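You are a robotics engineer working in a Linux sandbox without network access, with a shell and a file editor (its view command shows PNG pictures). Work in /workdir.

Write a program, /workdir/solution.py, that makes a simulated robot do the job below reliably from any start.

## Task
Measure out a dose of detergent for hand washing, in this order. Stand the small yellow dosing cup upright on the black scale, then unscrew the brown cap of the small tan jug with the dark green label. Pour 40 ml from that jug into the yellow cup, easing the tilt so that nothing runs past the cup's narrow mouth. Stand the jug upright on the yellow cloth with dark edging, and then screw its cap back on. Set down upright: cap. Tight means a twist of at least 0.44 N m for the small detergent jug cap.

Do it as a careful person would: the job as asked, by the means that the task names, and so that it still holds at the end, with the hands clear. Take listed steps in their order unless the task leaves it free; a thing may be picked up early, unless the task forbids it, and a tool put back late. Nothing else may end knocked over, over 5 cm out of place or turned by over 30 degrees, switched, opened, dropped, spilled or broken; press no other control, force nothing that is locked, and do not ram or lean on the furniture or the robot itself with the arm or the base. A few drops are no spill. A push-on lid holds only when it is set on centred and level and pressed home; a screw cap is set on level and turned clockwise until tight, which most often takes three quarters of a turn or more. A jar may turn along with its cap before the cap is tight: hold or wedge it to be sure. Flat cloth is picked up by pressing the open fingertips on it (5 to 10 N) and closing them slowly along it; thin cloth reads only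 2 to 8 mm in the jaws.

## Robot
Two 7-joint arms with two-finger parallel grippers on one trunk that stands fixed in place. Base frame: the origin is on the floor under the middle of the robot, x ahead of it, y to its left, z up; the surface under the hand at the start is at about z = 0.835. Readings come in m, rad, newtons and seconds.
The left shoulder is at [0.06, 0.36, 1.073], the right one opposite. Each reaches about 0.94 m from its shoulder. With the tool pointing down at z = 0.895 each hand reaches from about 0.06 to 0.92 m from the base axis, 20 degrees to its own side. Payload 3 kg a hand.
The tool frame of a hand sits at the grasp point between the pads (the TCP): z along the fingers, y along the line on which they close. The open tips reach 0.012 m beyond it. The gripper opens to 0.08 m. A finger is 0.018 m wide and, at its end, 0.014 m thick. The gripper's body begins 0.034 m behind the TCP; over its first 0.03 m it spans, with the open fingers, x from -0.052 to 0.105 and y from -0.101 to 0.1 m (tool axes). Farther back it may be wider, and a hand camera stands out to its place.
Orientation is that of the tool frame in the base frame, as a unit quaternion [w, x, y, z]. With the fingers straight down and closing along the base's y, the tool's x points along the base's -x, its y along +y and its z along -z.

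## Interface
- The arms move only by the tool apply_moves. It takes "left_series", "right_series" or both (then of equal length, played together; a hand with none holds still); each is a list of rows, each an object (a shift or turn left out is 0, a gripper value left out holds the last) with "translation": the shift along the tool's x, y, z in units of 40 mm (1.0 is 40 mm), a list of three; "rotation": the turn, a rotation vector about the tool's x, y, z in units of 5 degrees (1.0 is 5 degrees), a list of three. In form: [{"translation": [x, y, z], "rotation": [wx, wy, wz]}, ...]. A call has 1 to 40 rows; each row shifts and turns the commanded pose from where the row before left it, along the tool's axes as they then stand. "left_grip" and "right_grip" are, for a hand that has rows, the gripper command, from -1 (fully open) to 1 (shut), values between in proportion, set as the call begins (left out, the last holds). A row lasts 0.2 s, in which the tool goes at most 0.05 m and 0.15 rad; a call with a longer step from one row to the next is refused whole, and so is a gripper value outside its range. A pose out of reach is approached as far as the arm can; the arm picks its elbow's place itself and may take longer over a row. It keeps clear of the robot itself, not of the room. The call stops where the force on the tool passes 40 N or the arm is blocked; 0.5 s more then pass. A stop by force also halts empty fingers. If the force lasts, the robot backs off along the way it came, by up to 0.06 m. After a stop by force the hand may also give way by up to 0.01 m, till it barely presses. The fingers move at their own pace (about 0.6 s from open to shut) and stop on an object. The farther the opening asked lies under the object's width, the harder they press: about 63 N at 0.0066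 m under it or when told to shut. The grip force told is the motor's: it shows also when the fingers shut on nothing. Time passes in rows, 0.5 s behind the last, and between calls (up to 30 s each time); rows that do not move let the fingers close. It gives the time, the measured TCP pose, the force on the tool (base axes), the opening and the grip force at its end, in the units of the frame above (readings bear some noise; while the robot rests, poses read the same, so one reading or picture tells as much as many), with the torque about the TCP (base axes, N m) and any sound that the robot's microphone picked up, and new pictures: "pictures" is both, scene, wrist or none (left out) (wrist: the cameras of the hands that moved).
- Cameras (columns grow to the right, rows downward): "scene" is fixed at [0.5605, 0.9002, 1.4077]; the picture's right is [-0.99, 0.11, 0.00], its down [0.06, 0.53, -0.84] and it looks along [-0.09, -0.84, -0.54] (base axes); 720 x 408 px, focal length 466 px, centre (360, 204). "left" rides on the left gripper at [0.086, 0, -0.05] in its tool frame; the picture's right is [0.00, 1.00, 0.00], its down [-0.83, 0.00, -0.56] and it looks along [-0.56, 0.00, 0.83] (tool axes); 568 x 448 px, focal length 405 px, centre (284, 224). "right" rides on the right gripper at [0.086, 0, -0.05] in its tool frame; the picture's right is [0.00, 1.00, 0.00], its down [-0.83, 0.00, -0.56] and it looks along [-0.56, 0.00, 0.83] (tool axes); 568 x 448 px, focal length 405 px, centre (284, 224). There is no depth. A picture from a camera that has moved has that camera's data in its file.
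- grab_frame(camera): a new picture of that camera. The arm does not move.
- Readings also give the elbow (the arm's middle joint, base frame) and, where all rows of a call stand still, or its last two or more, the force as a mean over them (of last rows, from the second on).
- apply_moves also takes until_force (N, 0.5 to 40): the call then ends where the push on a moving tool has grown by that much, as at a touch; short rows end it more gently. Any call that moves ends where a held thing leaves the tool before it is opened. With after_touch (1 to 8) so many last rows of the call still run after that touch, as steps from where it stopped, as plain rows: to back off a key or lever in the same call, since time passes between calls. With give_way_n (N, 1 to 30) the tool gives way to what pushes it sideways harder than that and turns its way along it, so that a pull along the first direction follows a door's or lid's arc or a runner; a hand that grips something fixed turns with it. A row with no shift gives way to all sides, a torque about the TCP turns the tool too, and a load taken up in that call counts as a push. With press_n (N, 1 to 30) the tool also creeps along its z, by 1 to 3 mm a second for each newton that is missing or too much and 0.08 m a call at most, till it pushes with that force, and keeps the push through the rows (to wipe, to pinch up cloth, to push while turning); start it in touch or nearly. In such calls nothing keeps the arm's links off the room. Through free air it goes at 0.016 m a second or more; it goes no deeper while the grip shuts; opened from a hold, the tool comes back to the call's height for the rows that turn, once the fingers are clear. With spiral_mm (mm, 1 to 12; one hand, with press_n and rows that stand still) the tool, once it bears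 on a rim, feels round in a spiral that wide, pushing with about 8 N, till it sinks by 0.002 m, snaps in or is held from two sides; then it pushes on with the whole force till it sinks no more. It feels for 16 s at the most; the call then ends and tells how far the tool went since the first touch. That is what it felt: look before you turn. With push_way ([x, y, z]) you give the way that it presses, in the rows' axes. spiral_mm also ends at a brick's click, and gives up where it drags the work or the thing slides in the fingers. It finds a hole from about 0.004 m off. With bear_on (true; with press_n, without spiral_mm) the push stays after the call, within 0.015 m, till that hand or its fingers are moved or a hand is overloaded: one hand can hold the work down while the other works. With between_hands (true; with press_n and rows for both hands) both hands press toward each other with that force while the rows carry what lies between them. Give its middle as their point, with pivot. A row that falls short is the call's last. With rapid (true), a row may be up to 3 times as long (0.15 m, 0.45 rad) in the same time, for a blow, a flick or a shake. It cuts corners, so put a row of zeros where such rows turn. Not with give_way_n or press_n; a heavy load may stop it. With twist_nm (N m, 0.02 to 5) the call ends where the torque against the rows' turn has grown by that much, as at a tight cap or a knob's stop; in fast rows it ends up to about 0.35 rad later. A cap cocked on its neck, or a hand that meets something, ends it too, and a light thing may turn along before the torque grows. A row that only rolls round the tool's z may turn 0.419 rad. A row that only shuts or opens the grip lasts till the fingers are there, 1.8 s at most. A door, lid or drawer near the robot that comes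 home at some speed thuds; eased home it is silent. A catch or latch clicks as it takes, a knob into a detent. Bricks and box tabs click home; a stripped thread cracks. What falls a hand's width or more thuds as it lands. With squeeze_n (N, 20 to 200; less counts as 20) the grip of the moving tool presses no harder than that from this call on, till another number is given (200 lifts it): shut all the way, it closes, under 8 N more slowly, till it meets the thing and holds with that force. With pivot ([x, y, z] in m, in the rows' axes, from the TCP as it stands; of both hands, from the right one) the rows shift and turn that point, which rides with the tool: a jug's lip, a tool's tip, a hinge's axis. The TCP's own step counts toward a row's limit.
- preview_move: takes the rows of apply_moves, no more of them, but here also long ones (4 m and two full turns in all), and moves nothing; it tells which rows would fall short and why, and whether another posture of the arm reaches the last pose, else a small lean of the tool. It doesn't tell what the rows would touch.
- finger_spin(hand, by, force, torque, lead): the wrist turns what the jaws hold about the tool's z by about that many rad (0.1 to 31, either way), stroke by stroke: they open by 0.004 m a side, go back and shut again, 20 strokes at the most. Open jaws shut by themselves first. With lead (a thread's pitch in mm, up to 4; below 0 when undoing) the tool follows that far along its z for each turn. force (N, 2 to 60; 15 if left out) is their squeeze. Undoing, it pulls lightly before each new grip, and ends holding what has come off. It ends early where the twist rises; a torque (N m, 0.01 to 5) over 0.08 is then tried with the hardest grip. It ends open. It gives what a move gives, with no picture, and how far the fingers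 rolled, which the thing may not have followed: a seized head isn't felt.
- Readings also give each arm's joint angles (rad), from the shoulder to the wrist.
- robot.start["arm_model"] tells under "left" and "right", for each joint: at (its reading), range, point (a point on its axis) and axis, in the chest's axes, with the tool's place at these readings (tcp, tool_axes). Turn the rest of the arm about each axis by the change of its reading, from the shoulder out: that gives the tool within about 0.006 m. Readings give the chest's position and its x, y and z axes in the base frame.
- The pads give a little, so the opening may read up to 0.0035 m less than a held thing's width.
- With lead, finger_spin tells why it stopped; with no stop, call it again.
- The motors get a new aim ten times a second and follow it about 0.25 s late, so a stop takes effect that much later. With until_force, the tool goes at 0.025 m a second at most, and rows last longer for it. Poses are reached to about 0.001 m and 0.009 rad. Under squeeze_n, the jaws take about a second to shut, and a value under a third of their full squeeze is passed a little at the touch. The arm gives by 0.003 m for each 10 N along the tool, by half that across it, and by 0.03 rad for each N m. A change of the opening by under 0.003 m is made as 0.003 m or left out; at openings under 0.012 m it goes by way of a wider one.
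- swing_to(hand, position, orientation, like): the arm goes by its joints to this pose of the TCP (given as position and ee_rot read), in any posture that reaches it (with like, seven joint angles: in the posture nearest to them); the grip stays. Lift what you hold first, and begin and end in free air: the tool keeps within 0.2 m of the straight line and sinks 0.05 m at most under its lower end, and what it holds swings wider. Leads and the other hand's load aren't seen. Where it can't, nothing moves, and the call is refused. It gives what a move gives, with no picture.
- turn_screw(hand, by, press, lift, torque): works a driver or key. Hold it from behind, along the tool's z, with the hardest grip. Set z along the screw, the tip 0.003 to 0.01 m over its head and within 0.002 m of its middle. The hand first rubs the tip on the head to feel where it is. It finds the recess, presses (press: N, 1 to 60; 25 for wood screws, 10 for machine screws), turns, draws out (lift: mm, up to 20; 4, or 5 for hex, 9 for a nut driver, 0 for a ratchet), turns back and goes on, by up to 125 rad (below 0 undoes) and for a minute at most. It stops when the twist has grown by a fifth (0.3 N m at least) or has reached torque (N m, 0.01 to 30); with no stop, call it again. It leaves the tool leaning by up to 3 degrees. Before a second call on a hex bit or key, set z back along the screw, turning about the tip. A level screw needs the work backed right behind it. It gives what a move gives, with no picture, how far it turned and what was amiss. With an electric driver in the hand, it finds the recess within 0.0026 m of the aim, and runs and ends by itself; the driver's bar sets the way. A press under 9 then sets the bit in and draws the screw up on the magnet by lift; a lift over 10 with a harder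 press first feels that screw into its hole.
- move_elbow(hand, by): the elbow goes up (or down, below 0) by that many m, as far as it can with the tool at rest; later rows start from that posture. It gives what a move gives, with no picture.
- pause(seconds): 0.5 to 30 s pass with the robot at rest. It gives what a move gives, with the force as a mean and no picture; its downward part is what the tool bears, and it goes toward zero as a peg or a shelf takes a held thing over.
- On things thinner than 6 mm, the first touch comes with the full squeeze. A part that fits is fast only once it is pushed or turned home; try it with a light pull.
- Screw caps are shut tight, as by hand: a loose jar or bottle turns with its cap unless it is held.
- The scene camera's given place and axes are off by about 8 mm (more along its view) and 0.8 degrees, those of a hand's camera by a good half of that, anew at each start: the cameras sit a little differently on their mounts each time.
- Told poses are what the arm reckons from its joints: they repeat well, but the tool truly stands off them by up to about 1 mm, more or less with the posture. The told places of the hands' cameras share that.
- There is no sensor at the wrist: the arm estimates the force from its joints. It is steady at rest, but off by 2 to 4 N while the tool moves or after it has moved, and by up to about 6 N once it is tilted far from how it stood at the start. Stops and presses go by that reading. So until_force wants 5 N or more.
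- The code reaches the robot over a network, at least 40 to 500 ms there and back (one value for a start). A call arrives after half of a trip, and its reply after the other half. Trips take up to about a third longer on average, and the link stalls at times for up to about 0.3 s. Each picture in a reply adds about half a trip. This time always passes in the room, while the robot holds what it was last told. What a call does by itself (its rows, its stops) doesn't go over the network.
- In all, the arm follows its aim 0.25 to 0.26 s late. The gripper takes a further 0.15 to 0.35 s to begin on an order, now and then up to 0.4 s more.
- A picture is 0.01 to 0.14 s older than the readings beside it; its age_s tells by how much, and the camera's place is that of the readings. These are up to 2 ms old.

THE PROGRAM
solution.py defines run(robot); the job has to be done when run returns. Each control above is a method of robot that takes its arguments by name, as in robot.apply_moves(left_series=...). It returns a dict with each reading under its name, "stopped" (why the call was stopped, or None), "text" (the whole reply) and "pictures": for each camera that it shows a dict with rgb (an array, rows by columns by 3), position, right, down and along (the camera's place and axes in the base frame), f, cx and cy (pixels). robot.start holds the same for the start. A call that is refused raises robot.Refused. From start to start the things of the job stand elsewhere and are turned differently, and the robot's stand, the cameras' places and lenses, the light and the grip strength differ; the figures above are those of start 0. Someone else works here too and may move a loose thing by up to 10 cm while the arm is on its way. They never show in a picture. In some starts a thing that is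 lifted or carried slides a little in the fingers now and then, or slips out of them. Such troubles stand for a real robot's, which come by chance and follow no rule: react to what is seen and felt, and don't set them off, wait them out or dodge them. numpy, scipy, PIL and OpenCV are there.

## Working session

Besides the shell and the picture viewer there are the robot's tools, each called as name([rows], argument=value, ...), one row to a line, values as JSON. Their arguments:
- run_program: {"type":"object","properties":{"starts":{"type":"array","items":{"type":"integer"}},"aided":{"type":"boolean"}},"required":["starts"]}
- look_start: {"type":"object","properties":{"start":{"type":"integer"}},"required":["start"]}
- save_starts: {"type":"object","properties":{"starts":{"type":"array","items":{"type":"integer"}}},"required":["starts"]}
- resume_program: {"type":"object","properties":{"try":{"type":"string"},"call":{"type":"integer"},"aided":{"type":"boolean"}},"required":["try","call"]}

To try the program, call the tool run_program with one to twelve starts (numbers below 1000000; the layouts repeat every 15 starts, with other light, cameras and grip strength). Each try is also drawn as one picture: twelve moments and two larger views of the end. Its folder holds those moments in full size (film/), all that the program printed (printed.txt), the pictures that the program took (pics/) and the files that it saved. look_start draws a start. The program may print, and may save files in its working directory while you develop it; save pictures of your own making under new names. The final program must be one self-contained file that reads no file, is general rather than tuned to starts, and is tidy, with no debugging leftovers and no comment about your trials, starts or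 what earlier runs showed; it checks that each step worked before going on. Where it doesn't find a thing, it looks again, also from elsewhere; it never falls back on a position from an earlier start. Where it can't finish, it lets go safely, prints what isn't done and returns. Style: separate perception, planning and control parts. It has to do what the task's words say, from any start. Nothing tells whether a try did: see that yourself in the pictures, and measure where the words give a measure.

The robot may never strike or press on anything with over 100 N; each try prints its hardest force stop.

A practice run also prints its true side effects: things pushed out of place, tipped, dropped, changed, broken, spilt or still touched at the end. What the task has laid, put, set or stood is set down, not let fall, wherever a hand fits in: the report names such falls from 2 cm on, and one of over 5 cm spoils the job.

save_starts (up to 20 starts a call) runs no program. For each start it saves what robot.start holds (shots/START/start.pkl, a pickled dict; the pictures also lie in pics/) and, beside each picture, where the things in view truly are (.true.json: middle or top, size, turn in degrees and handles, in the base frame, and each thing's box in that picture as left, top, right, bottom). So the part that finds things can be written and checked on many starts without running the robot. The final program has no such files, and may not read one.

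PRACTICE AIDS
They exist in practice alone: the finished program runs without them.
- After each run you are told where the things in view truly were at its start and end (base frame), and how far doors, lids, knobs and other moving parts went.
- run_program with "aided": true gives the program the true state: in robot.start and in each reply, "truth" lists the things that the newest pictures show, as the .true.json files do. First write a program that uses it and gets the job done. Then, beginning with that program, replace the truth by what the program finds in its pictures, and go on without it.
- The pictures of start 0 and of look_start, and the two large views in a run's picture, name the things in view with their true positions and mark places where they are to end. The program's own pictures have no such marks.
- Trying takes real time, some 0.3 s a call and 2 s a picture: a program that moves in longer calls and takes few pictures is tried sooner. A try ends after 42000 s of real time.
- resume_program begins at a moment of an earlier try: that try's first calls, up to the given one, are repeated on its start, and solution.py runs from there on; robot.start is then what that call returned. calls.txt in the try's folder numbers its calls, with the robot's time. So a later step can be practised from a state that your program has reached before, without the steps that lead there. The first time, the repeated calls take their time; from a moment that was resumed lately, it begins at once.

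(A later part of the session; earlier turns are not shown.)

run_program(starts=[60,61,62,63,64,65,66,67,68,69,70,71])

```text
start 60: the program ran to its end; ended at 469 s after 301 calls; force stops 0; side effects: none; picture: runs/040_start60/film.png
truly, at the start (base frame, m): dosing cap middle [0.57, 0.273, 0.864], turned -93.0 degrees; powder scale pan top [0.548, 0.4, 0.853], turned -90.0 degrees; small detergent jug middle [0.655, 0.091, 0.923], turned 173.0 degrees; microfibre cloth middle [0.551, -0.02, 0.844], its own corners [[0.499, -0.071, 0.838], [0.665, -0.044, 0.841], [0.605, 0.051, 0.839], [0.441, 0.03, 0.838]], 45% lying open; hair oil bottle middle [0.814, -0.085, 1.251], turned -93.0 degrees; spray can cap middle [0.522, -0.192, 0.968], turned 70.0 degrees; small detergent jug cap middle [0.673, 0.089, 1.019], turned 173.0 degrees; spray bottle trigger middle [0.833, 0.085, 1.06], turned to -0.0 degrees (shut 0.0, open 20.0); detergent jug cap middle [0.477, -0.362, 1.076], turned -97.0 degrees; spray can middle [0.522, -0.192, 0.895], turned 70.0 degrees; powder scale tare button middle [0.444, 0.345, 0.854], slid to -0.0 (shut 0.0, open 0.002); spray bottle middle [0.82, 0.12, 0.97], turned 110.0 degrees; soap bar middle [0.8, 0.025, 0.848], turned -10.0 degrees; powder scale middle [0.53, 0.4, 0.844], turned -90.0 degrees
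truly, at the end (base frame, m): dosing cap middle [0.547, 0.404, 0.882], turned -92.0 degrees; powder scale pan top [0.548, 0.4, 0.853], turned -90.0 degrees; small detergent jug middle [0.542, -0.037, 0.935], turned -69.0 degrees; microfibre cloth middle [0.551, -0.02, 0.843], its own corners [[0.498, -0.07, 0.838], [0.665, -0.043, 0.841], [0.606, 0.049, 0.839], [0.441, 0.03, 0.838]], 45% lying open; detergent jug cap middle [0.477, -0.362, 1.076], turned -97.0 degrees; spray can cap middle [0.522, -0.192, 0.968], turned 70.0 degrees; face mist nozzle middle [0.522, -0.192, 0.964], slid to -0.0 (shut 0.0, open 0.004); big detergent jug middle [0.473, -0.391, 0.952], turned -97.0 degrees; spray can middle [0.522, -0.192, 0.895], turned 70.0 degrees; small detergent jug cap middle [0.535, -0.02, 1.031], turned -12.0 degrees; powder scale middle [0.53, 0.4, 0.844], turned -90.0 degrees; powder scale tare button middle [0.444, 0.345, 0.854], slid to -0.0 (shut 0.0, open 0.002); hand wash bottle pump middle [0.79, 0.435, 0.996], slid to -0.0 (shut 0.0, open 0.013)
truly, parts that move: spray bottle trigger turns from 0 (shut) to 20 (open) degrees: -0 at the start, -0 to -0 on the way, -0 at the end; powder scale tare button slides from 0 (shut) to 2 (open) mm: -0 at the start, -0 to -0 on the way, -0 at the end; hand wash bottle pump slides from 0 (shut) to 13 (open) mm: -0 at the start, -0 to -0 on the way, -0 at the end; electric toothbrush power button slides from 0 (shut) to 2 (open) mm: -0 at the start, -0 to -0 on the way, -0 at the end; face mist nozzle slides from 0 (shut) to 4 (open) mm: -0 at the start, -0 to -0 on the way, -0 at the end; wax warmer dial turns from 0 (shut) to 120 (open) degrees: 0 at the start, 0 to 0 on the way, 0 at the end; wax warmer lid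 turns from 0 (shut) to 105 (open) degrees: -0 at the start, -0 to -0 on the way, -0 at the end
The scale shows 42 g more than with the empty cup: 40.0 ml.
The job is done.

start 61: the program ran to its end; ended at 566 s after 348 calls; force stops 0; side effects: none; picture: runs/040_start61/film.png
truly, at the start (base frame, m): dosing cap middle [0.494, 0.303, 0.864], turned 105.0 degrees; powder scale pan top [0.498, 0.45, 0.853], turned -90.0 degrees; small detergent jug middle [0.449, 0.195, 0.923], turned -164.0 degrees; microfibre cloth middle [0.501, 0.03, 0.844], its own corners [[0.449, -0.021, 0.838], [0.615, 0.006, 0.841], [0.555, 0.101, 0.839], [0.391, 0.08, 0.838]], 45% lying open; small detergent jug cap middle [0.466, 0.2, 1.019], turned -164.0 degrees; spray can cap middle [0.472, -0.142, 0.968], turned 70.0 degrees; face mist nozzle middle [0.472, -0.142, 0.964], slid to -0.0 (shut 0.0, open 0.004); hand wash bottle pump middle [0.74, 0.485, 0.996], slid to -0.0 (shut 0.0, open 0.013); spray bottle trigger middle [0.783, 0.135, 1.06], turned to -0.0 degrees (shut 0.0, open 20.0); spray can middle [0.472, -0.142, 0.895], turned 70.0 degrees; electric toothbrush head middle [0.722, 0.74, 1.053], turned to -40.0 degrees (shut -40.0, open 40.0); powder scale middle [0.48, 0.45, 0.844], turned -90.0 degrees; powder scale tare button middle [0.394, 0.395, 0.854], slid to -0.0 (shut 0.0, open 0.002); hand wash bottle middle [0.75, 0.485, 0.902], turned -90.0 degrees; spray bottle middle [0.77, 0.17, 0.97], turned 110.0 degrees; wax tin middle [0.67, 0.41, 0.848], turned -90.0 degrees
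truly, at the end (base frame, m): dosing cap middle [0.496, 0.451, 0.882], turned 165.0 degrees; small detergent jug middle [0.494, 0.025, 0.936], turned -69.0 degrees; microfibre cloth middle [0.501, 0.03, 0.843], its own corners [[0.449, -0.022, 0.838], [0.615, 0.008, 0.841], [0.554, 0.099, 0.84], [0.391, 0.079, 0.838]], 45% lying open; detergent jug cap middle [0.427, -0.312, 1.076], turned -97.0 degrees; big detergent jug middle [0.423, -0.341, 0.952], turned -97.0 degrees; spray can cap middle [0.472, -0.142, 0.968], turned 70.0 degrees; face mist nozzle middle [0.472, -0.142, 0.964], slid to -0.0 (shut 0.0, open 0.004); powder scale middle [0.48, 0.45, 0.844], turned -90.0 degrees; hand wash bottle pump middle [0.74, 0.485, 0.996], slid to -0.0 (shut 0.0, open 0.013); powder scale tare button middle [0.394, 0.395, 0.854], slid to -0.0 (shut 0.0, open 0.002); spray can middle [0.472, -0.142, 0.895], turned 70.0 degrees; penlight battery middle [0.66, 0.62, 0.842], turned 4.0 degrees; penlight battery middle [0.668, 0.587, 0.842], turned 9.0 degrees; small detergent jug cap middle [0.488, 0.046, 1.031], turned -139.0 degrees; penlight battery middle [0.668, 0.653, 0.842], turned -1.0 degrees; penlight battery middle [0.66, 0.684, 0.842], turned -6.0 degrees
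truly, parts that move: face mist nozzle slides from 0 (shut) to 4 (open) mm: -0 at the start, -0 to -0 on the way, -0 at the end; hand wash bottle pump slides from 0 (shut) to 13 (open) mm: -0 at the start, -0 to -0 on the way, -0 at the end; spray bottle trigger turns from 0 (shut) to 20 (open) degrees: -0 at the start, -0 to -0 on the way, -0 at the end; electric toothbrush head turns from -40 (shut) to 40 (open) degrees: -40 at the start, -40 to -40 on the way, -40 at the end; powder scale tare button slides from 0 (shut) to 2 (open) mm: -0 at the start, -0 to -0 on the way, -0 at the end; electric toothbrush power button slides from 0 (shut) to 2 (open) mm: -0 at the start, -0 to -0 on the way, -0 at the end; wax warmer dial turns from 0 (shut) to 120 (open) degrees: 0 at the start, 0 to 0 on the way, 0 at the end; make-up drawer slides from 0 (shut) to 608 (open) mm: 0 at the start, 0 to 0 on the way, 0 at the end
Trouble: the cap slipped out of the right hand
Trouble: the jug slipped out of the left hand
Trouble: the jug slipped out of the left hand
The scale shows 41 g more than with the empty cup: 39.0 ml.
The job is done.

start 62: the program ran to its end; ended at 466 s after 322 calls; force stops 0; side effects: none; picture: runs/040_start62/film.png
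truly, at the start (base frame, m): dosing cap middle [0.422, 0.302, 0.864], turned -6.0 degrees; powder scale pan top [0.498, 0.5, 0.853], turned -90.0 degrees; small detergent jug middle [0.492, 0.195, 0.923], turned 9.0 degrees; microfibre cloth middle [0.501, 0.08, 0.844], its own corners [[0.449, 0.029, 0.838], [0.615, 0.056, 0.841], [0.555, 0.151, 0.839], [0.391, 0.13, 0.838]], 45% lying open; small detergent jug cap middle [0.474, 0.192, 1.019], turned 9.0 degrees; hair oil bottle middle [0.764, 0.015, 1.251], turned -93.0 degrees; spray can cap middle [0.472, -0.092, 0.968], turned 70.0 degrees; face mist nozzle middle [0.472, -0.092, 0.964], slid to -0.0 (shut 0.0, open 0.004); powder scale tare button middle [0.394, 0.445, 0.854], slid to -0.0 (shut 0.0, open 0.002); powder scale middle [0.48, 0.5, 0.844], turned -90.0 degrees; hand wash bottle pump middle [0.74, 0.535, 0.996], slid to -0.0 (shut 0.0, open 0.013); spray bottle trigger middle [0.783, 0.186, 1.06], turned to -0.0 degrees (shut 0.0, open 20.0); spray can middle [0.472, -0.092, 0.895], turned 70.0 degrees; wax tin middle [0.67, 0.46, 0.848], turned -90.0 degrees; wax tin middle [0.682, 0.395, 0.848], turned -90.0 degrees; sponge middle [0.64, 0.3, 0.851]
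truly, at the end (base frame, m): dosing cap middle [0.498, 0.503, 0.882], turned -8.0 degrees; powder scale pan top [0.498, 0.5, 0.853], turned -90.0 degrees; small detergent jug middle [0.491, 0.071, 0.935], turned -70.0 degrees; microfibre cloth middle [0.501, 0.08, 0.843], its own corners [[0.45, 0.029, 0.838], [0.615, 0.057, 0.841], [0.555, 0.149, 0.839], [0.391, 0.129, 0.838]], 45% lying open; detergent jug cap middle [0.427, -0.262, 1.076], turned -97.0 degrees; big detergent jug middle [0.423, -0.291, 0.952], turned -97.0 degrees; spray can cap middle [0.472, -0.092, 0.968], turned 70.0 degrees; powder scale middle [0.48, 0.5, 0.844], turned -90.0 degrees; powder scale tare button middle [0.394, 0.445, 0.854], slid to -0.0 (shut 0.0, open 0.002); hand wash bottle pump middle [0.74, 0.535, 0.996], slid to -0.0 (shut 0.0, open 0.013); spray can middle [0.472, -0.092, 0.895], turned 70.0 degrees; penlight battery middle [0.668, 0.637, 0.842], turned 9.0 degrees; penlight battery middle [0.66, 0.67, 0.842], turned 4.0 degrees; wax tin middle [0.67, 0.46, 0.848], turned -90.0 degrees
truly, parts that move: face mist nozzle slides from 0 (shut) to 4 (open) mm: -0 at the start, -0 to -0 on the way, -0 at the end; powder scale tare button slides from 0 (shut) to 2 (open) mm: -0 at the start, -0 to -0 on the way, -0 at the end; hand wash bottle pump slides from 0 (shut) to 13 (open) mm: -0 at the start, -0 to -0 on the way, -0 at the end; spray bottle trigger turns from 0 (shut) to 20 (open) degrees: -0 at the start, -0 to -0 on the way, -0 at the end; wax warmer dial turns from 0 (shut) to 120 (open) degrees: 0 at the start, 0 to 0 on the way, 0 at the end; electric toothbrush power button slides from 0 (shut) to 2 (open) mm: -0 at the start, -0 to -0 on the way, -0 at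 the end
The scale shows 42 g more than with the empty cup: 40.0 ml.
The job is done.

start 63: the program ran to its end; ended at 514 s after 331 calls; force stops 0; side effects: none; picture: runs/040_start63/film.png
truly, at the start (base frame, m): dosing cap middle [0.641, 0.257, 0.864], turned -130.0 degrees; powder scale pan top [0.598, 0.45, 0.853], turned -90.0 degrees; small detergent jug middle [0.54, 0.142, 0.923], turned 9.0 degrees; microfibre cloth middle [0.601, 0.03, 0.844], its own corners [[0.549, -0.021, 0.838], [0.715, 0.006, 0.841], [0.655, 0.101, 0.839], [0.491, 0.08, 0.838]], 45% lying open; spray can cap middle [0.572, -0.142, 0.968], turned 70.0 degrees; face mist nozzle middle [0.572, -0.142, 0.964], slid to -0.0 (shut 0.0, open 0.004); small detergent jug cap middle [0.522, 0.139, 1.019], turned 9.0 degrees; spray can middle [0.572, -0.142, 0.895], turned 70.0 degrees; powder scale tare button middle [0.494, 0.395, 0.854], slid to -0.0 (shut 0.0, open 0.002); powder scale middle [0.58, 0.45, 0.844], turned -90.0 degrees; big detergent jug middle [0.523, -0.341, 0.952], turned -97.0 degrees; hand wash bottle pump middle [0.84, 0.485, 0.996], slid to -0.0 (shut 0.0, open 0.013); soap bar middle [0.85, 0.075, 0.848], turned -10.0 degrees; spray bottle middle [0.87, 0.17, 0.97], turned 110.0 degrees; wax tin middle [0.77, 0.41, 0.848], turned -90.0 degrees; penlight battery middle [0.768, 0.587, 0.842], turned 9.0 degrees
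truly, at the end (base frame, m): dosing cap middle [0.599, 0.453, 0.882], turned -129.0 degrees; powder scale pan top [0.598, 0.45, 0.853], turned -90.0 degrees; small detergent jug middle [0.594, 0.005, 0.935], turned -68.0 degrees; microfibre cloth middle [0.601, 0.03, 0.843], its own corners [[0.548, -0.021, 0.838], [0.714, 0.006, 0.841], [0.656, 0.099, 0.839], [0.49, 0.08, 0.838]], 45% lying open; detergent jug cap middle [0.527, -0.312, 1.076], turned -97.0 degrees; big detergent jug middle [0.523, -0.341, 0.952], turned -97.0 degrees; spray can cap middle [0.572, -0.142, 0.968], turned 70.0 degrees; face mist nozzle middle [0.572, -0.142, 0.964], slid to -0.0 (shut 0.0, open 0.004); powder scale tare button middle [0.494, 0.395, 0.854], slid to -0.0 (shut 0.0, open 0.002); powder scale middle [0.58, 0.45, 0.844], turned -90.0 degrees; spray can middle [0.572, -0.142, 0.895], turned 70.0 degrees; small detergent jug cap middle [0.587, 0.02, 1.031], turned -30.0 degrees
truly, parts that move: face mist nozzle slides from 0 (shut) to 4 (open) mm: -0 at the start, -0 to -0 on the way, -0 at the end; powder scale tare button slides from 0 (shut) to 2 (open) mm: -0 at the start, -0 to -0 on the way, -0 at the end; hand wash bottle pump slides from 0 (shut) to 13 (open) mm: -0 at the start, -0 to -0 on the way, -0 at the end; wax warmer dial turns from 0 (shut) to 120 (open) degrees: 0 at the start, 0 to 0 on the way, 0 at the end; make-up drawer slides from 0 (shut) to 608 (open) mm: 0 at the start, 0 to 0 on the way, 0 at the end; wax warmer lid turns from 0 (shut) to 105 (open) degrees: -0 at the start, -0 to -0 on the way, -0 at the end
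Trouble: the cap slipped out of the left hand
The scale shows 41 g more than with the empty cup: 39.0 ml.
The job is done.

start 64: the program ran to its end; ended at 493 s after 337 calls; force stops 0; side effects: none; picture: runs/040_start64/film.png
truly, at the start (base frame, m): dosing cap middle [0.532, 0.301, 0.864], turned -28.0 degrees; powder scale pan top [0.498, 0.45, 0.853], turned -90.0 degrees; small detergent jug middle [0.414, 0.148, 0.923], turned -164.0 degrees; microfibre cloth middle [0.501, 0.03, 0.844], its own corners [[0.449, -0.021, 0.838], [0.615, 0.006, 0.841], [0.555, 0.101, 0.839], [0.391, 0.08, 0.838]], 45% lying open; hair oil bottle middle [0.764, -0.035, 1.251], turned -93.0 degrees; cleansing oil bottle middle [0.765, 0.038, 1.261], turned -95.0 degrees; mirror cabinet hair oil bottle lid middle [0.763, -0.035, 1.311], turned to -0.0 degrees (shut 0.0, open 150.0); mirror cabinet cleansing oil bottle lid middle [0.764, 0.038, 1.331], turned to -0.0 degrees (shut 0.0, open 150.0); spray bottle trigger middle [0.783, 0.136, 1.06], turned to -0.0 degrees (shut 0.0, open 20.0); small detergent jug cap middle [0.432, 0.153, 1.019], turned -164.0 degrees; hand wash bottle pump middle [0.74, 0.485, 0.996], slid to -0.0 (shut 0.0, open 0.013); powder scale tare button middle [0.394, 0.395, 0.854], slid to -0.0 (shut 0.0, open 0.002); powder scale middle [0.48, 0.45, 0.844], turned -90.0 degrees; spray bottle middle [0.77, 0.17, 0.97], turned 110.0 degrees; soap bar middle [0.75, 0.075, 0.848], turned -10.0 degrees; wax tin middle [0.67, 0.41, 0.848], turned -90.0 degrees
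truly, at the end (base frame, m): dosing cap middle [0.497, 0.45, 0.882], turned -29.0 degrees; small detergent jug middle [0.491, 0.021, 0.936], turned -68.0 degrees; microfibre cloth middle [0.501, 0.03, 0.843], its own corners [[0.45, -0.021, 0.838], [0.615, 0.008, 0.841], [0.555, 0.1, 0.839], [0.391, 0.079, 0.838]], 45% lying open; detergent jug cap middle [0.427, -0.312, 1.076], turned -97.0 degrees; big detergent jug middle [0.423, -0.341, 0.952], turned -97.0 degrees; spray can cap middle [0.472, -0.142, 0.968], turned 70.0 degrees; face mist nozzle middle [0.472, -0.142, 0.964], slid to -0.0 (shut 0.0, open 0.004); powder scale middle [0.48, 0.45, 0.844], turned -90.0 degrees; hand wash bottle pump middle [0.74, 0.485, 0.996], slid to -0.0 (shut 0.0, open 0.013); powder scale tare button middle [0.394, 0.395, 0.854], slid to -0.0 (shut 0.0, open 0.002); spray can middle [0.472, -0.142, 0.895], turned 70.0 degrees; penlight battery middle [0.66, 0.62, 0.842], turned 4.0 degrees; penlight battery middle [0.668, 0.587, 0.842], turned 9.0 degrees; penlight battery middle [0.668, 0.653, 0.842], turned -1.0 degrees; penlight battery middle [0.66, 0.684, 0.842], turned -6.0 degrees
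truly, parts that move: mirror cabinet hair oil bottle lid turns from 0 (shut) to 150 (open) degrees: -0 at the start, -0 to -0 on the way, -0 at the end; mirror cabinet cleansing oil bottle lid turns from 0 (shut) to 150 (open) degrees: -0 at the start, -0 to -0 on the way, -0 at the end; spray bottle trigger turns from 0 (shut) to 20 (open) degrees: -0 at the start, -0 to -0 on the way, -0 at the end; hand wash bottle pump slides from 0 (shut) to 13 (open) mm: -0 at the start, -0 to -0 on the way, -0 at the end; powder scale tare button slides from 0 (shut) to 2 (open) mm: -0 at the start, -0 to -0 on the way, -0 at the end; electric toothbrush power button slides from 0 (shut) to 2 (open) mm: -0 at the start, -0 to -0 on the way, -0 at the end; face mist nozzle slides from 0 (shut) to 4 (open) mm: -0 at the start, -0 to -0 on the way, -0 at the end; wax warmer dial turns from 0 (shut) to 120 (open) degrees: 0 at the start, 0 to 0 on the way, 0 at the end
Trouble: the cap slipped out of the right hand
Trouble: the jug slipped out of the left hand
The scale shows 41 g more than with the empty cup: 39.0 ml.
The job is done.

start 65: the program ran to its end; ended at 548 s after 329 calls; force stops 0; side effects: none; picture: runs/040_start65/film.png
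truly, at the start (base frame, m): dosing cap middle [0.595, 0.305, 0.864], turned 22.0 degrees; powder scale pan top [0.548, 0.45, 0.853], turned -90.0 degrees; small detergent jug middle [0.487, 0.184, 0.923], turned -172.0 degrees; microfibre cloth middle [0.551, 0.03, 0.844], its own corners [[0.499, -0.021, 0.838], [0.665, 0.006, 0.841], [0.605, 0.101, 0.839], [0.441, 0.08, 0.838]], 45% lying open; small detergent jug cap middle [0.505, 0.186, 1.019], turned -172.0 degrees; cleansing oil bottle middle [0.815, 0.038, 1.261], turned -95.0 degrees; spray can cap middle [0.522, -0.142, 0.968], turned 70.0 degrees; powder scale tare button middle [0.444, 0.395, 0.854], slid to -0.0 (shut 0.0, open 0.002); powder scale middle [0.53, 0.45, 0.844], turned -90.0 degrees; spray bottle trigger middle [0.833, 0.136, 1.06], turned to -0.0 degrees (shut 0.0, open 20.0); spray can middle [0.522, -0.142, 0.895], turned 70.0 degrees; hand wash bottle pump middle [0.79, 0.485, 0.996], slid to -0.0 (shut 0.0, open 0.013); spray bottle middle [0.82, 0.17, 0.97], turned 110.0 degrees; wax tin middle [0.72, 0.41, 0.848], turned -90.0 degrees; sponge middle [0.69, 0.25, 0.851]; penlight battery middle [0.718, 0.587, 0.842], turned 9.0 degrees
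truly, at the end (base frame, m): dosing cap middle [0.547, 0.452, 0.882], turned 21.0 degrees; powder scale pan top [0.548, 0.45, 0.853], turned -90.0 degrees; small detergent jug middle [0.543, 0.013, 0.935], turned -71.0 degrees; microfibre cloth middle [0.551, 0.03, 0.843], its own corners [[0.498, -0.021, 0.838], [0.665, 0.006, 0.841], [0.606, 0.098, 0.839], [0.441, 0.081, 0.838]], 45% lying open; detergent jug cap middle [0.477, -0.312, 1.076], turned -97.0 degrees; big detergent jug middle [0.473, -0.341, 0.952], turned -97.0 degrees; spray can cap middle [0.522, -0.142, 0.968], turned 70.0 degrees; face mist nozzle middle [0.522, -0.142, 0.964], slid to -0.0 (shut 0.0, open 0.004); powder scale middle [0.53, 0.45, 0.844], turned -90.0 degrees; powder scale tare button middle [0.444, 0.395, 0.854], slid to -0.0 (shut 0.0, open 0.002); spray can middle [0.522, -0.142, 0.895], turned 70.0 degrees; hand wash bottle pump middle [0.79, 0.485, 0.996], slid to -0.0 (shut 0.0, open 0.013); small detergent jug cap middle [0.537, 0.03, 1.031], turned 5.0 degrees
truly, parts that move: powder scale tare button slides from 0 (shut) to 2 (open) mm: -0 at the start, -0 to -0 on the way, -0 at the end; spray bottle trigger turns from 0 (shut) to 20 (open) degrees: -0 at the start, -0 to -0 on the way, -0 at the end; hand wash bottle pump slides from 0 (shut) to 13 (open) mm: -0 at the start, -0 to -0 on the way, -0 at the end; face mist nozzle slides from 0 (shut) to 4 (open) mm: -0 at the start, -0 to -0 on the way, -0 at the end; wax warmer dial turns from 0 (shut) to 120 (open) degrees: 0 at the start, 0 to 0 on the way, 0 at the end; make-up drawer slides from 0 (shut) to 608 (open) mm: 0 at the start, 0 to 0 on the way, 0 at the end; electric toothbrush power button slides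 from 0 (shut) to 2 (open) mm: -0 at the start, -0 to -0 on the way, -0 at the end
Trouble: the cap doesn't go onto the neck
The scale shows 42 g more than with the empty cup: 40.0 ml.
The job is done.

start 66: the program ran to its end; ended at 466 s after 271 calls; force stops 0; side effects: none; picture: runs/040_start66/film.png
truly, at the start (base frame, m): dosing cap middle [0.565, 0.238, 0.864], turned 83.0 degrees; powder scale pan top [0.548, 0.4, 0.853], turned -90.0 degrees; small detergent jug middle [0.504, 0.101, 0.923], turned -150.0 degrees; microfibre cloth middle [0.551, -0.02, 0.844], its own corners [[0.499, -0.071, 0.838], [0.665, -0.044, 0.841], [0.605, 0.051, 0.839], [0.441, 0.03, 0.838]], 45% lying open; spray can cap middle [0.522, -0.192, 0.968], turned 70.0 degrees; small detergent jug cap middle [0.52, 0.11, 1.019], turned -150.0 degrees; face mist nozzle middle [0.522, -0.192, 0.964], slid to -0.0 (shut 0.0, open 0.004); spray can middle [0.522, -0.192, 0.895], turned 70.0 degrees; powder scale tare button middle [0.444, 0.345, 0.854], slid to -0.0 (shut 0.0, open 0.002); powder scale middle [0.53, 0.4, 0.844], turned -90.0 degrees; hand wash bottle pump middle [0.79, 0.435, 0.996], slid to -0.0 (shut 0.0, open 0.013); wax tin middle [0.72, 0.36, 0.848], turned -90.0 degrees; sponge middle [0.69, 0.2, 0.851]; wax tin middle [0.732, 0.295, 0.848], turned -90.0 degrees; hand wash bottle middle [0.8, 0.435, 0.902], turned -90.0 degrees; wax tin middle [0.744, 0.23, 0.848], turned -90.0 degrees
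truly, at the end (base frame, m): dosing cap middle [0.547, 0.4, 0.882], turned 82.0 degrees; powder scale pan top [0.548, 0.4, 0.853], turned -90.0 degrees; small detergent jug middle [0.539, -0.039, 0.935], turned -69.0 degrees; microfibre cloth middle [0.551, -0.02, 0.843], its own corners [[0.498, -0.071, 0.838], [0.665, -0.044, 0.841], [0.605, 0.049, 0.839], [0.441, 0.03, 0.838]], 45% lying open; detergent jug cap middle [0.477, -0.362, 1.076], turned -97.0 degrees; spray can cap middle [0.522, -0.192, 0.968], turned 70.0 degrees; face mist nozzle middle [0.522, -0.192, 0.964], slid to -0.0 (shut 0.0, open 0.004); big detergent jug middle [0.473, -0.391, 0.952], turned -97.0 degrees; spray can middle [0.522, -0.192, 0.895], turned 70.0 degrees; small detergent jug cap middle [0.531, -0.022, 1.031], turned -30.0 degrees; electric toothbrush head middle [0.772, 0.69, 1.053], turned to -40.0 degrees (shut -40.0, open 40.0); powder scale middle [0.53, 0.4, 0.844], turned -90.0 degrees; powder scale tare button middle [0.444, 0.345, 0.854], slid to -0.0 (shut 0.0, open 0.002); hand wash bottle pump middle [0.79, 0.435, 0.996], slid to -0.0 (shut 0.0, open 0.013); electric toothbrush power button middle [0.763, 0.69, 0.935], slid to -0.0 (shut 0.0, open 0.002)
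truly, parts that move: face mist nozzle slides from 0 (shut) to 4 (open) mm: -0 at the start, -0 to -0 on the way, -0 at the end; powder scale tare button slides from 0 (shut) to 2 (open) mm: -0 at the start, -0 to -0 on the way, -0 at the end; hand wash bottle pump slides from 0 (shut) to 13 (open) mm: -0 at the start, -0 to -0 on the way, -0 at the end; electric toothbrush head turns from -40 (shut) to 40 (open) degrees: -40 at the start, -40 to -40 on the way, -40 at the end; electric toothbrush power button slides from 0 (shut) to 2 (open) mm: -0 at the start, -0 to -0 on the way, -0 at the end; spray bottle trigger turns from 0 (shut) to 20 (open) degrees: -0 at the start, -0 to -0 on the way, -0 at the end; wax warmer dial turns from 0 (shut) to 120 (open) degrees: 0 at the start, 0 to 0 on the way, 0 at the end; make-up drawer slides from 0 (shut) to 608 (open) mm: 0 at the start, 0 to 0 on the way, 0 at the end
The scale shows 42 g more than with the empty cup: 40.0 ml.
The job is done.

start 67: the program ran to its end; ended at 530 s after 345 calls; force stops 0; side effects: none; picture: runs/040_start67/film.png
truly, at the start (base frame, m): dosing cap middle [0.467, 0.3, 0.864], turned -63.0 degrees; powder scale pan top [0.548, 0.45, 0.853], turned -90.0 degrees; small detergent jug middle [0.494, 0.182, 0.923], turned -141.0 degrees; microfibre cloth middle [0.551, 0.03, 0.844], its own corners [[0.499, -0.021, 0.838], [0.665, 0.006, 0.841], [0.605, 0.101, 0.839], [0.441, 0.08, 0.838]], 45% lying open; small detergent jug cap middle [0.508, 0.193, 1.019], turned -141.0 degrees; spray can cap middle [0.522, -0.142, 0.968], turned 70.0 degrees; face mist nozzle middle [0.522, -0.142, 0.964], slid to -0.0 (shut 0.0, open 0.004); powder scale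 tare button middle [0.444, 0.395, 0.854], slid to -0.0 (shut 0.0, open 0.002); spray can middle [0.522, -0.142, 0.895], turned 70.0 degrees; powder scale middle [0.53, 0.45, 0.844], turned -90.0 degrees
truly, at the end (base frame, m): dosing cap middle [0.548, 0.45, 0.882], turned -64.0 degrees; powder scale pan top [0.548, 0.45, 0.853], turned -90.0 degrees; small detergent jug middle [0.543, 0.016, 0.935], turned -69.0 degrees; microfibre cloth middle [0.551, 0.03, 0.843], its own corners [[0.499, -0.021, 0.838], [0.665, 0.006, 0.841], [0.606, 0.099, 0.839], [0.442, 0.081, 0.838]], 46% lying open; detergent jug cap middle [0.477, -0.312, 1.076], turned -97.0 degrees; big detergent jug middle [0.473, -0.341, 0.952], turned -97.0 degrees; spray can cap middle [0.522, -0.142, 0.968], turned 70.0 degrees; face mist nozzle middle [0.522, -0.142, 0.964], slid to -0.0 (shut 0.0, open 0.004); powder scale middle [0.53, 0.45, 0.844], turned -90.0 degrees; powder scale tare button middle [0.444, 0.395, 0.854], slid to -0.0 (shut 0.0, open 0.002); spray can middle [0.522, -0.142, 0.895], turned 70.0 degrees; hand wash bottle pump middle [0.79, 0.485, 0.996], slid to -0.0 (shut 0.0, open 0.013); small detergent jug cap middle [0.537, 0.034, 1.031], turned -11.0 degrees
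truly, parts that move: face mist nozzle slides from 0 (shut) to 4 (open) mm: -0 at the start, -0 to -0 on the way, -0 at the end; powder scale tare button slides from 0 (shut) to 2 (open) mm: -0 at the start, -0 to -0 on the way, -0 at the end; hand wash bottle pump slides from 0 (shut) to 13 (open) mm: -0 at the start, -0 to -0 on the way, -0 at the end; wax warmer dial turns from 0 (shut) to 120 (open) degrees: 0 at the start, 0 to 0 on the way, 0 at the end; make-up drawer slides from 0 (shut) to 608 (open) mm: 0 at the start, 0 to 0 on the way, 0 at the end; electric toothbrush power button slides from 0 (shut) to 2 (open) mm: -0 at the start, -0 to -0 on the way, -0 at the end
Trouble: the jug slipped out of the left hand
Trouble: the jug slipped out of the left hand
The scale shows 41 g more than with the empty cup: 39.0 ml.
The job is done.

start 68: the program ran to its end; ended at 505 s after 346 calls; force stops 0; side effects: none; picture: runs/040_start68/film.png
truly, at the start (base frame, m): dosing cap middle [0.49, 0.255, 0.864], turned -149.0 degrees; powder scale pan top [0.598, 0.45, 0.853], turned -90.0 degrees; small detergent jug middle [0.492, 0.144, 0.923], turned 175.0 degrees; microfibre cloth middle [0.601, 0.03, 0.844], its own corners [[0.549, -0.021, 0.838], [0.715, 0.006, 0.841], [0.655, 0.101, 0.839], [0.491, 0.08, 0.838]], 45% lying open; small detergent jug cap middle [0.51, 0.142, 1.019], turned 175.0 degrees; spray can cap middle [0.572, -0.142, 0.968], turned 70.0 degrees; face mist nozzle middle [0.572, -0.142, 0.964], slid to -0.0 (shut 0.0, open 0.004); powder scale tare button middle [0.494, 0.395, 0.854], slid to -0.0 (shut 0.0, open 0.002); spray can middle [0.572, -0.142, 0.895], turned 70.0 degrees; powder scale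 middle [0.58, 0.45, 0.844], turned -90.0 degrees; hand wash bottle pump middle [0.84, 0.485, 0.996], slid to -0.0 (shut 0.0, open 0.013); hair oil bottle middle [0.864, -0.035, 1.251], turned -93.0 degrees; cleansing oil bottle middle [0.865, 0.038, 1.261], turned -95.0 degrees; wax tin middle [0.77, 0.41, 0.848], turned -90.0 degrees; wax tin middle [0.782, 0.345, 0.848], turned -90.0 degrees; sponge middle [0.74, 0.25, 0.851]
truly, at the end (base frame, m): dosing cap middle [0.598, 0.451, 0.882], turned -149.0 degrees; powder scale pan top [0.598, 0.45, 0.853], turned -90.0 degrees; small detergent jug middle [0.591, 0.017, 0.935], turned -69.0 degrees; microfibre cloth middle [0.6, 0.03, 0.843], its own corners [[0.548, -0.02, 0.838], [0.714, 0.005, 0.841], [0.655, 0.098, 0.839], [0.491, 0.081, 0.838]], 45% lying open; detergent jug cap middle [0.527, -0.312, 1.076], turned -97.0 degrees; big detergent jug middle [0.523, -0.341, 0.952], turned -97.0 degrees; spray can cap middle [0.572, -0.142, 0.968], turned 70.0 degrees; face mist nozzle middle [0.572, -0.142, 0.964], slid to -0.0 (shut 0.0, open 0.004); powder scale tare button middle [0.494, 0.395, 0.854], slid to -0.0 (shut 0.0, open 0.002); powder scale middle [0.58, 0.45, 0.844], turned -90.0 degrees; spray can middle [0.572, -0.142, 0.895], turned 70.0 degrees
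truly, parts that move: face mist nozzle slides from 0 (shut) to 4 (open) mm: -0 at the start, -0 to -0 on the way, -0 at the end; powder scale tare button slides from 0 (shut) to 2 (open) mm: -0 at the start, -0 to -0 on the way, -0 at the end; hand wash bottle pump slides from 0 (shut) to 13 (open) mm: -0 at the start, -0 to -0 on the way, -0 at the end; spray bottle trigger turns from 0 (shut) to 20 (open) degrees: -0 at the start, -0 to -0 on the way, -0 at the end; wax warmer dial turns from 0 (shut) to 120 (open) degrees: 0 at the start, 0 to 0 on the way, 0 at the end; make-up drawer slides from 0 (shut) to 608 (open) mm: 0 at the start, 0 to 0 on the way, 0 at the end; electric toothbrush power button slides from 0 (shut) to 2 (open) mm: -0 at the start, -0 to -0 on the way, -0 at the end
The scale shows 42 g more than with the empty cup: 40.0 ml.
The job is done.

start 69: the program ran to its end; ended at 421 s after 296 calls; force stops 0; side effects: none; picture: runs/040_start69/film.png
truly, at the start (base frame, m): dosing cap middle [0.421, 0.31, 0.864], turned -49.0 degrees; powder scale pan top [0.548, 0.45, 0.853], turned -90.0 degrees; small detergent jug middle [0.471, 0.158, 0.923], turned -78.0 degrees; microfibre cloth middle [0.551, 0.03, 0.844], its own corners [[0.499, -0.021, 0.838], [0.665, 0.006, 0.841], [0.605, 0.101, 0.839], [0.441, 0.08, 0.838]], 45% lying open; small detergent jug cap middle [0.467, 0.176, 1.019], turned -78.0 degrees; spray can cap middle [0.522, -0.142, 0.968], turned 70.0 degrees; face mist nozzle middle [0.522, -0.142, 0.964], slid to -0.0 (shut 0.0, open 0.004); spray can middle [0.522, -0.142, 0.895], turned 70.0 degrees; spray bottle trigger middle [0.833, 0.135, 1.06], turned to -0.0 degrees (shut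 0.0, open 20.0); powder scale tare button middle [0.444, 0.395, 0.854], slid to -0.0 (shut 0.0, open 0.002); spray bottle middle [0.82, 0.17, 0.97], turned 110.0 degrees; sponge middle [0.69, 0.25, 0.851]; powder scale middle [0.53, 0.45, 0.844], turned -90.0 degrees; soap bar middle [0.8, 0.075, 0.848], turned -10.0 degrees
truly, at the end (base frame, m): dosing cap middle [0.547, 0.45, 0.882], turned -49.0 degrees; small detergent jug middle [0.542, 0.014, 0.936], turned -69.0 degrees; microfibre cloth middle [0.551, 0.029, 0.843], its own corners [[0.499, -0.021, 0.838], [0.665, 0.006, 0.841], [0.605, 0.099, 0.839], [0.441, 0.079, 0.838]], 46% lying open; detergent jug cap middle [0.477, -0.312, 1.076], turned -97.0 degrees; big detergent jug middle [0.473, -0.341, 0.952], turned -97.0 degrees; spray can cap middle [0.522, -0.142, 0.968], turned 70.0 degrees; face mist nozzle middle [0.522, -0.142, 0.964], slid to -0.0 (shut 0.0, open 0.004); powder scale middle [0.53, 0.45, 0.844], turned -90.0 degrees; powder scale tare button middle [0.444, 0.395, 0.854], slid to -0.0 (shut 0.0, open 0.002); spray can middle [0.522, -0.142, 0.895], turned 70.0 degrees; hand wash bottle pump middle [0.79, 0.485, 0.996], slid to -0.0 (shut 0.0, open 0.013)
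truly, parts that move: face mist nozzle slides from 0 (shut) to 4 (open) mm: -0 at the start, -0 to -0 on the way, -0 at the end; spray bottle trigger turns from 0 (shut) to 20 (open) degrees: -0 at the start, -0 to -0 on the way, -0 at the end; powder scale tare button slides from 0 (shut) to 2 (open) mm: -0 at the start, -0 to -0 on the way, -0 at the end; hand wash bottle pump slides from 0 (shut) to 13 (open) mm: -0 at the start, -0 to -0 on the way, -0 at the end; wax warmer dial turns from 0 (shut) to 120 (open) degrees: 0 at the start, 0 to 0 on the way, 0 at the end; make-up drawer slides from 0 (shut) to 608 (open) mm: 0 at the start, 0 to 0 on the way, 0 at the end; electric toothbrush power button slides from 0 (shut) to 2 (open) mm: -0 at the start, -0 to -0 on the way, -0 at the end
The scale shows 44 g more than with the empty cup: 41.9 ml.
The job is done.

start 70: the program ran to its end; ended at 562 s after 319 calls; force stops 0; side effects: none; picture: runs/040_start70/film.png
truly, at the start (base frame, m): dosing cap middle [0.596, 0.342, 0.864], turned -125.0 degrees; powder scale pan top [0.548, 0.5, 0.853], turned -90.0 degrees; small detergent jug middle [0.457, 0.241, 0.923], turned -83.0 degrees; microfibre cloth middle [0.551, 0.08, 0.844], its own corners [[0.499, 0.029, 0.838], [0.665, 0.056, 0.841], [0.605, 0.151, 0.839], [0.441, 0.13, 0.838]], 45% lying open; small detergent jug cap middle [0.455, 0.259, 1.019], turned -83.0 degrees; powder scale tare button middle [0.444, 0.445, 0.854], slid to -0.0 (shut 0.0, open 0.002); spray can cap middle [0.522, -0.092, 0.968], turned 70.0 degrees; face mist nozzle middle [0.522, -0.092, 0.964], slid to -0.0 (shut 0.0, open 0.004); powder scale middle [0.53, 0.5, 0.844], turned -90.0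 degrees; spray can middle [0.522, -0.092, 0.895], turned 70.0 degrees
truly, at the end (base frame, m): dosing cap middle [0.546, 0.5, 0.882], turned -123.0 degrees; small detergent jug middle [0.545, 0.061, 0.935], turned -69.0 degrees; microfibre cloth middle [0.552, 0.08, 0.843], its own corners [[0.499, 0.029, 0.838], [0.666, 0.057, 0.841], [0.606, 0.15, 0.839], [0.441, 0.129, 0.838]], 45% lying open; detergent jug cap middle [0.477, -0.262, 1.076], turned -97.0 degrees; big detergent jug middle [0.473, -0.291, 0.952], turned -97.0 degrees; powder scale tare button middle [0.444, 0.445, 0.854], slid to -0.0 (shut 0.0, open 0.002); spray can cap middle [0.522, -0.092, 0.968], turned 70.0 degrees; powder scale middle [0.53, 0.5, 0.844], turned -90.0 degrees; face mist nozzle middle [0.522, -0.092, 0.964], slid to -0.0 (shut 0.0, open 0.004); hand wash bottle pump middle [0.79, 0.535, 0.996], slid to -0.0 (shut 0.0, open 0.013); spray can middle [0.522, -0.092, 0.895], turned 70.0 degrees
truly, parts that move: powder scale tare button slides from 0 (shut) to 2 (open) mm: -0 at the start, -0 to -0 on the way, -0 at the end; face mist nozzle slides from 0 (shut) to 4 (open) mm: -0 at the start, -0 to -0 on the way, -0 at the end; hand wash bottle pump slides from 0 (shut) to 13 (open) mm: -0 at the start, -0 to -0 on the way, -0 at the end; electric toothbrush head turns from -40 (shut) to 40 (open) degrees: -40 at the start, -40 to -40 on the way, -40 at the end; spray bottle trigger turns from 0 (shut) to 20 (open) degrees: -0 at the start, -0 to -0 on the way, -0 at the end; wax warmer dial turns from 0 (shut) to 120 (open) degrees: 0 at the start, 0 to 0 on the way, 0 at the end; electric toothbrush power button slides from 0 (shut) to 2 (open) mm: -0 at the start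, -0 to -0 on the way, -0 at the end
Trouble: the jug isn't seen under the cap
The scale shows 44 g more than with the empty cup: 41.9 ml.
The job is done.

start 71: the program ran to its end; ended at 699 s after 342 calls; force stops 0; side effects: none; picture: runs/040_start71/film.png
truly, at the start (base frame, m): dosing cap middle [0.443, 0.314, 0.864], turned -175.0 degrees; powder scale pan top [0.548, 0.45, 0.853], turned -90.0 degrees; small detergent jug middle [0.7, 0.085, 0.923], turned -88.0 degrees; microfibre cloth middle [0.551, 0.03, 0.844], its own corners [[0.499, -0.021, 0.838], [0.665, 0.006, 0.841], [0.605, 0.101, 0.839], [0.441, 0.08, 0.838]], 45% lying open; spray can cap middle [0.522, -0.142, 0.968], turned 70.0 degrees; small detergent jug cap middle [0.699, 0.103, 1.019], turned -88.0 degrees; face mist nozzle middle [0.522, -0.142, 0.964], slid to -0.0 (shut 0.0, open 0.004); cleansing oil bottle middle [0.815, 0.038, 1.261], turned -95.0 degrees; spray can middle [0.522, -0.142, 0.895], turned 70.0 degrees; powder scale tare button middle [0.444, 0.395, 0.854], slid to -0.0 (shut 0.0, open 0.002); powder scale middle [0.53, 0.45, 0.844], turned -90.0 degrees; spray bottle trigger middle [0.833, 0.135, 1.06], turned to -0.0 degrees (shut 0.0, open 20.0); hand wash bottle pump middle [0.79, 0.485, 0.996], slid to -0.0 (shut 0.0, open 0.013); sponge middle [0.69, 0.25, 0.851]; wax tin middle [0.72, 0.41, 0.848], turned -90.0 degrees; spray bottle middle [0.82, 0.17, 0.97], turned 110.0 degrees
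truly, at the end (base frame, m): dosing cap middle [0.548, 0.452, 0.882], turned -175.0 degrees; small detergent jug middle [0.544, 0.014, 0.935], turned -69.0 degrees; microfibre cloth middle [0.551, 0.03, 0.843], its own corners [[0.499, -0.021, 0.838], [0.665, 0.006, 0.841], [0.605, 0.099, 0.839], [0.441, 0.079, 0.838]], 45% lying open; detergent jug cap middle [0.477, -0.312, 1.076], turned -97.0 degrees; big detergent jug middle [0.473, -0.341, 0.952], turned -97.0 degrees; spray can cap middle [0.522, -0.142, 0.968], turned 70.0 degrees; face mist nozzle middle [0.522, -0.142, 0.964], slid to -0.0 (shut 0.0, open 0.004); powder scale middle [0.53, 0.45, 0.844], turned -90.0 degrees; powder scale tare button middle [0.444, 0.395, 0.854], slid to -0.0 (shut 0.0, open 0.002); spray can middle [0.522, -0.142, 0.895], turned 70.0 degrees; hand wash bottle pump middle [0.79, 0.485, 0.996], slid to -0.0 (shut 0.0, open 0.013)
truly, parts that move: face mist nozzle slides from 0 (shut) to 4 (open) mm: -0 at the start, -0 to -0 on the way, -0 at the end; powder scale tare button slides from 0 (shut) to 2 (open) mm: -0 at the start, -0 to -0 on the way, -0 at the end; spray bottle trigger turns from 0 (shut) to 20 (open) degrees: -0 at the start, -0 to -0 on the way, -0 at the end; hand wash bottle pump slides from 0 (shut) to 13 (open) mm: -0 at the start, -0 to -0 on the way, -0 at the end; wax warmer dial turns from 0 (shut) to 120 (open) degrees: 0 at the start, 0 to 0 on the way, 0 at the end; make-up drawer slides from 0 (shut) to 608 (open) mm: 0 at the start, 0 to 0 on the way, 0 at the end; wax warmer lid turns from 0 (shut) to 105 (open) degrees: -0 at the start, -0 to -0 on the way, -0 at the end; electric toothbrush power button slides from 0 (shut) to 2 (open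) mm: -0 at the start, -0 to -0 on the way, -0 at the end
Trouble: the cap slipped out of the left hand
The scale shows 43 g more than with the empty cup: 41.0 ml.
The job is done.
```

```bash
cd /workdir; cmp solution.py dev/final_b.py && cmp solution.py runs/040_start60/solution.py && echo same; ls runs/040_start60/film; python3 -c "
import cv2;print(cv2.imread('runs/040_start60/film.png').shape)"
```

```text
same
00_0s.png
01_27s.png
02_54s.png
03_75s.png
04_92s.png
05_118s.png
06_160s.png
07_206s.png
08_242s.png
09_303s.png
10_357s.png
11_469s.png
(1000, 1280, 3)
```

View /workdir/runs/040_start71/film.png

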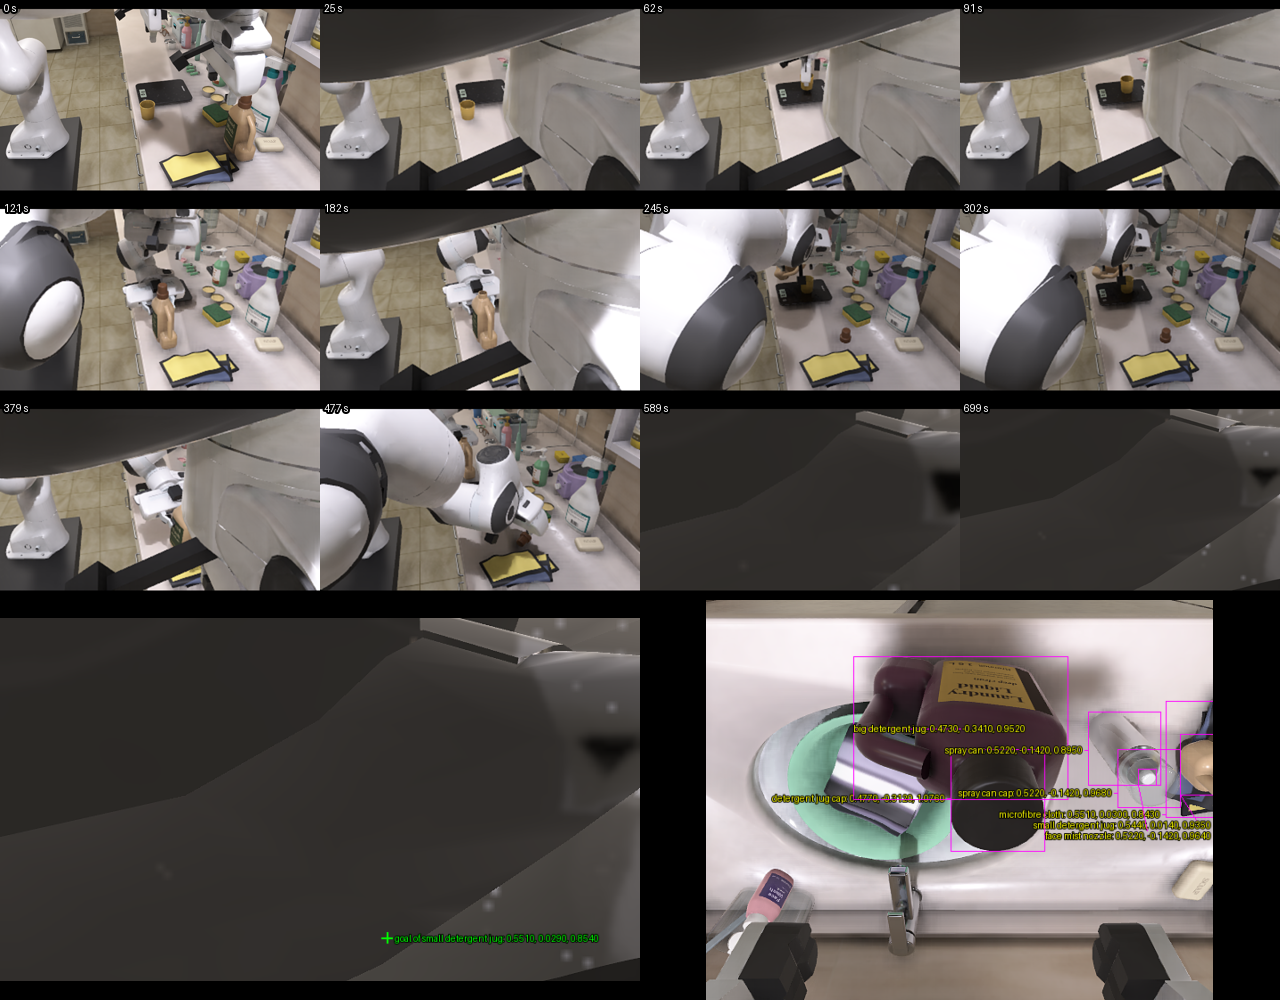

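```bash
cd /workdir; python3 - <<'E'
import cv2,glob,numpy as np
for name,rng in (('a',range(60,66)),('b',range(66,72))):
    rows=[]
    for s in rng:
        fs=sorted(glob.glob(f'runs/040_start{s}/pics/*.png')); row=[]
        for f in (fs[-5],fs[-4],fs[-2]):
            im=cv2.resize(cv2.imread(f),None,fx=.58,fy=.58,interpolation=cv2.INTER_AREA); cv2.putText(im,f'{s} {f[-13:-4]}',(4,16),0,.55,(0,0,255),2); row.append(im)
        rows.append(np.hstack(row))
    cv2.imwrite(f'view/{name}.png',np.vstack([np.hstack(rows[i:i+2]) for i in (0,2,4)]))
E
tail -25 runs/040_start71/calls.txt | cut -c1-200
```

```text
318 620.1 s apply_moves
319 621.7 s apply_moves
320 650.9 s finger_spin
321 652.5 s apply_moves
322 654.4 s apply_moves
323 658.0 s apply_moves
324 658.4 s grab_frame
325 661.5 s apply_moves
326 661.9 s grab_frame
327 665.8 s apply_moves
328 667.2 s apply_moves
329 670.5 s apply_moves
330 674.6 s apply_moves
331 675.0 s grab_frame
332 678.0 s apply_moves
333 678.5 s grab_frame
334 681.5 s apply_moves
335 681.9 s grab_frame
336 687.3 s apply_moves
337 687.7 s grab_frame
338 690.6 s apply_moves
339 691.0 s grab_frame
340 694.0 s apply_moves
341 694.4 s grab_frame
342 698.3 s apply_moves
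```

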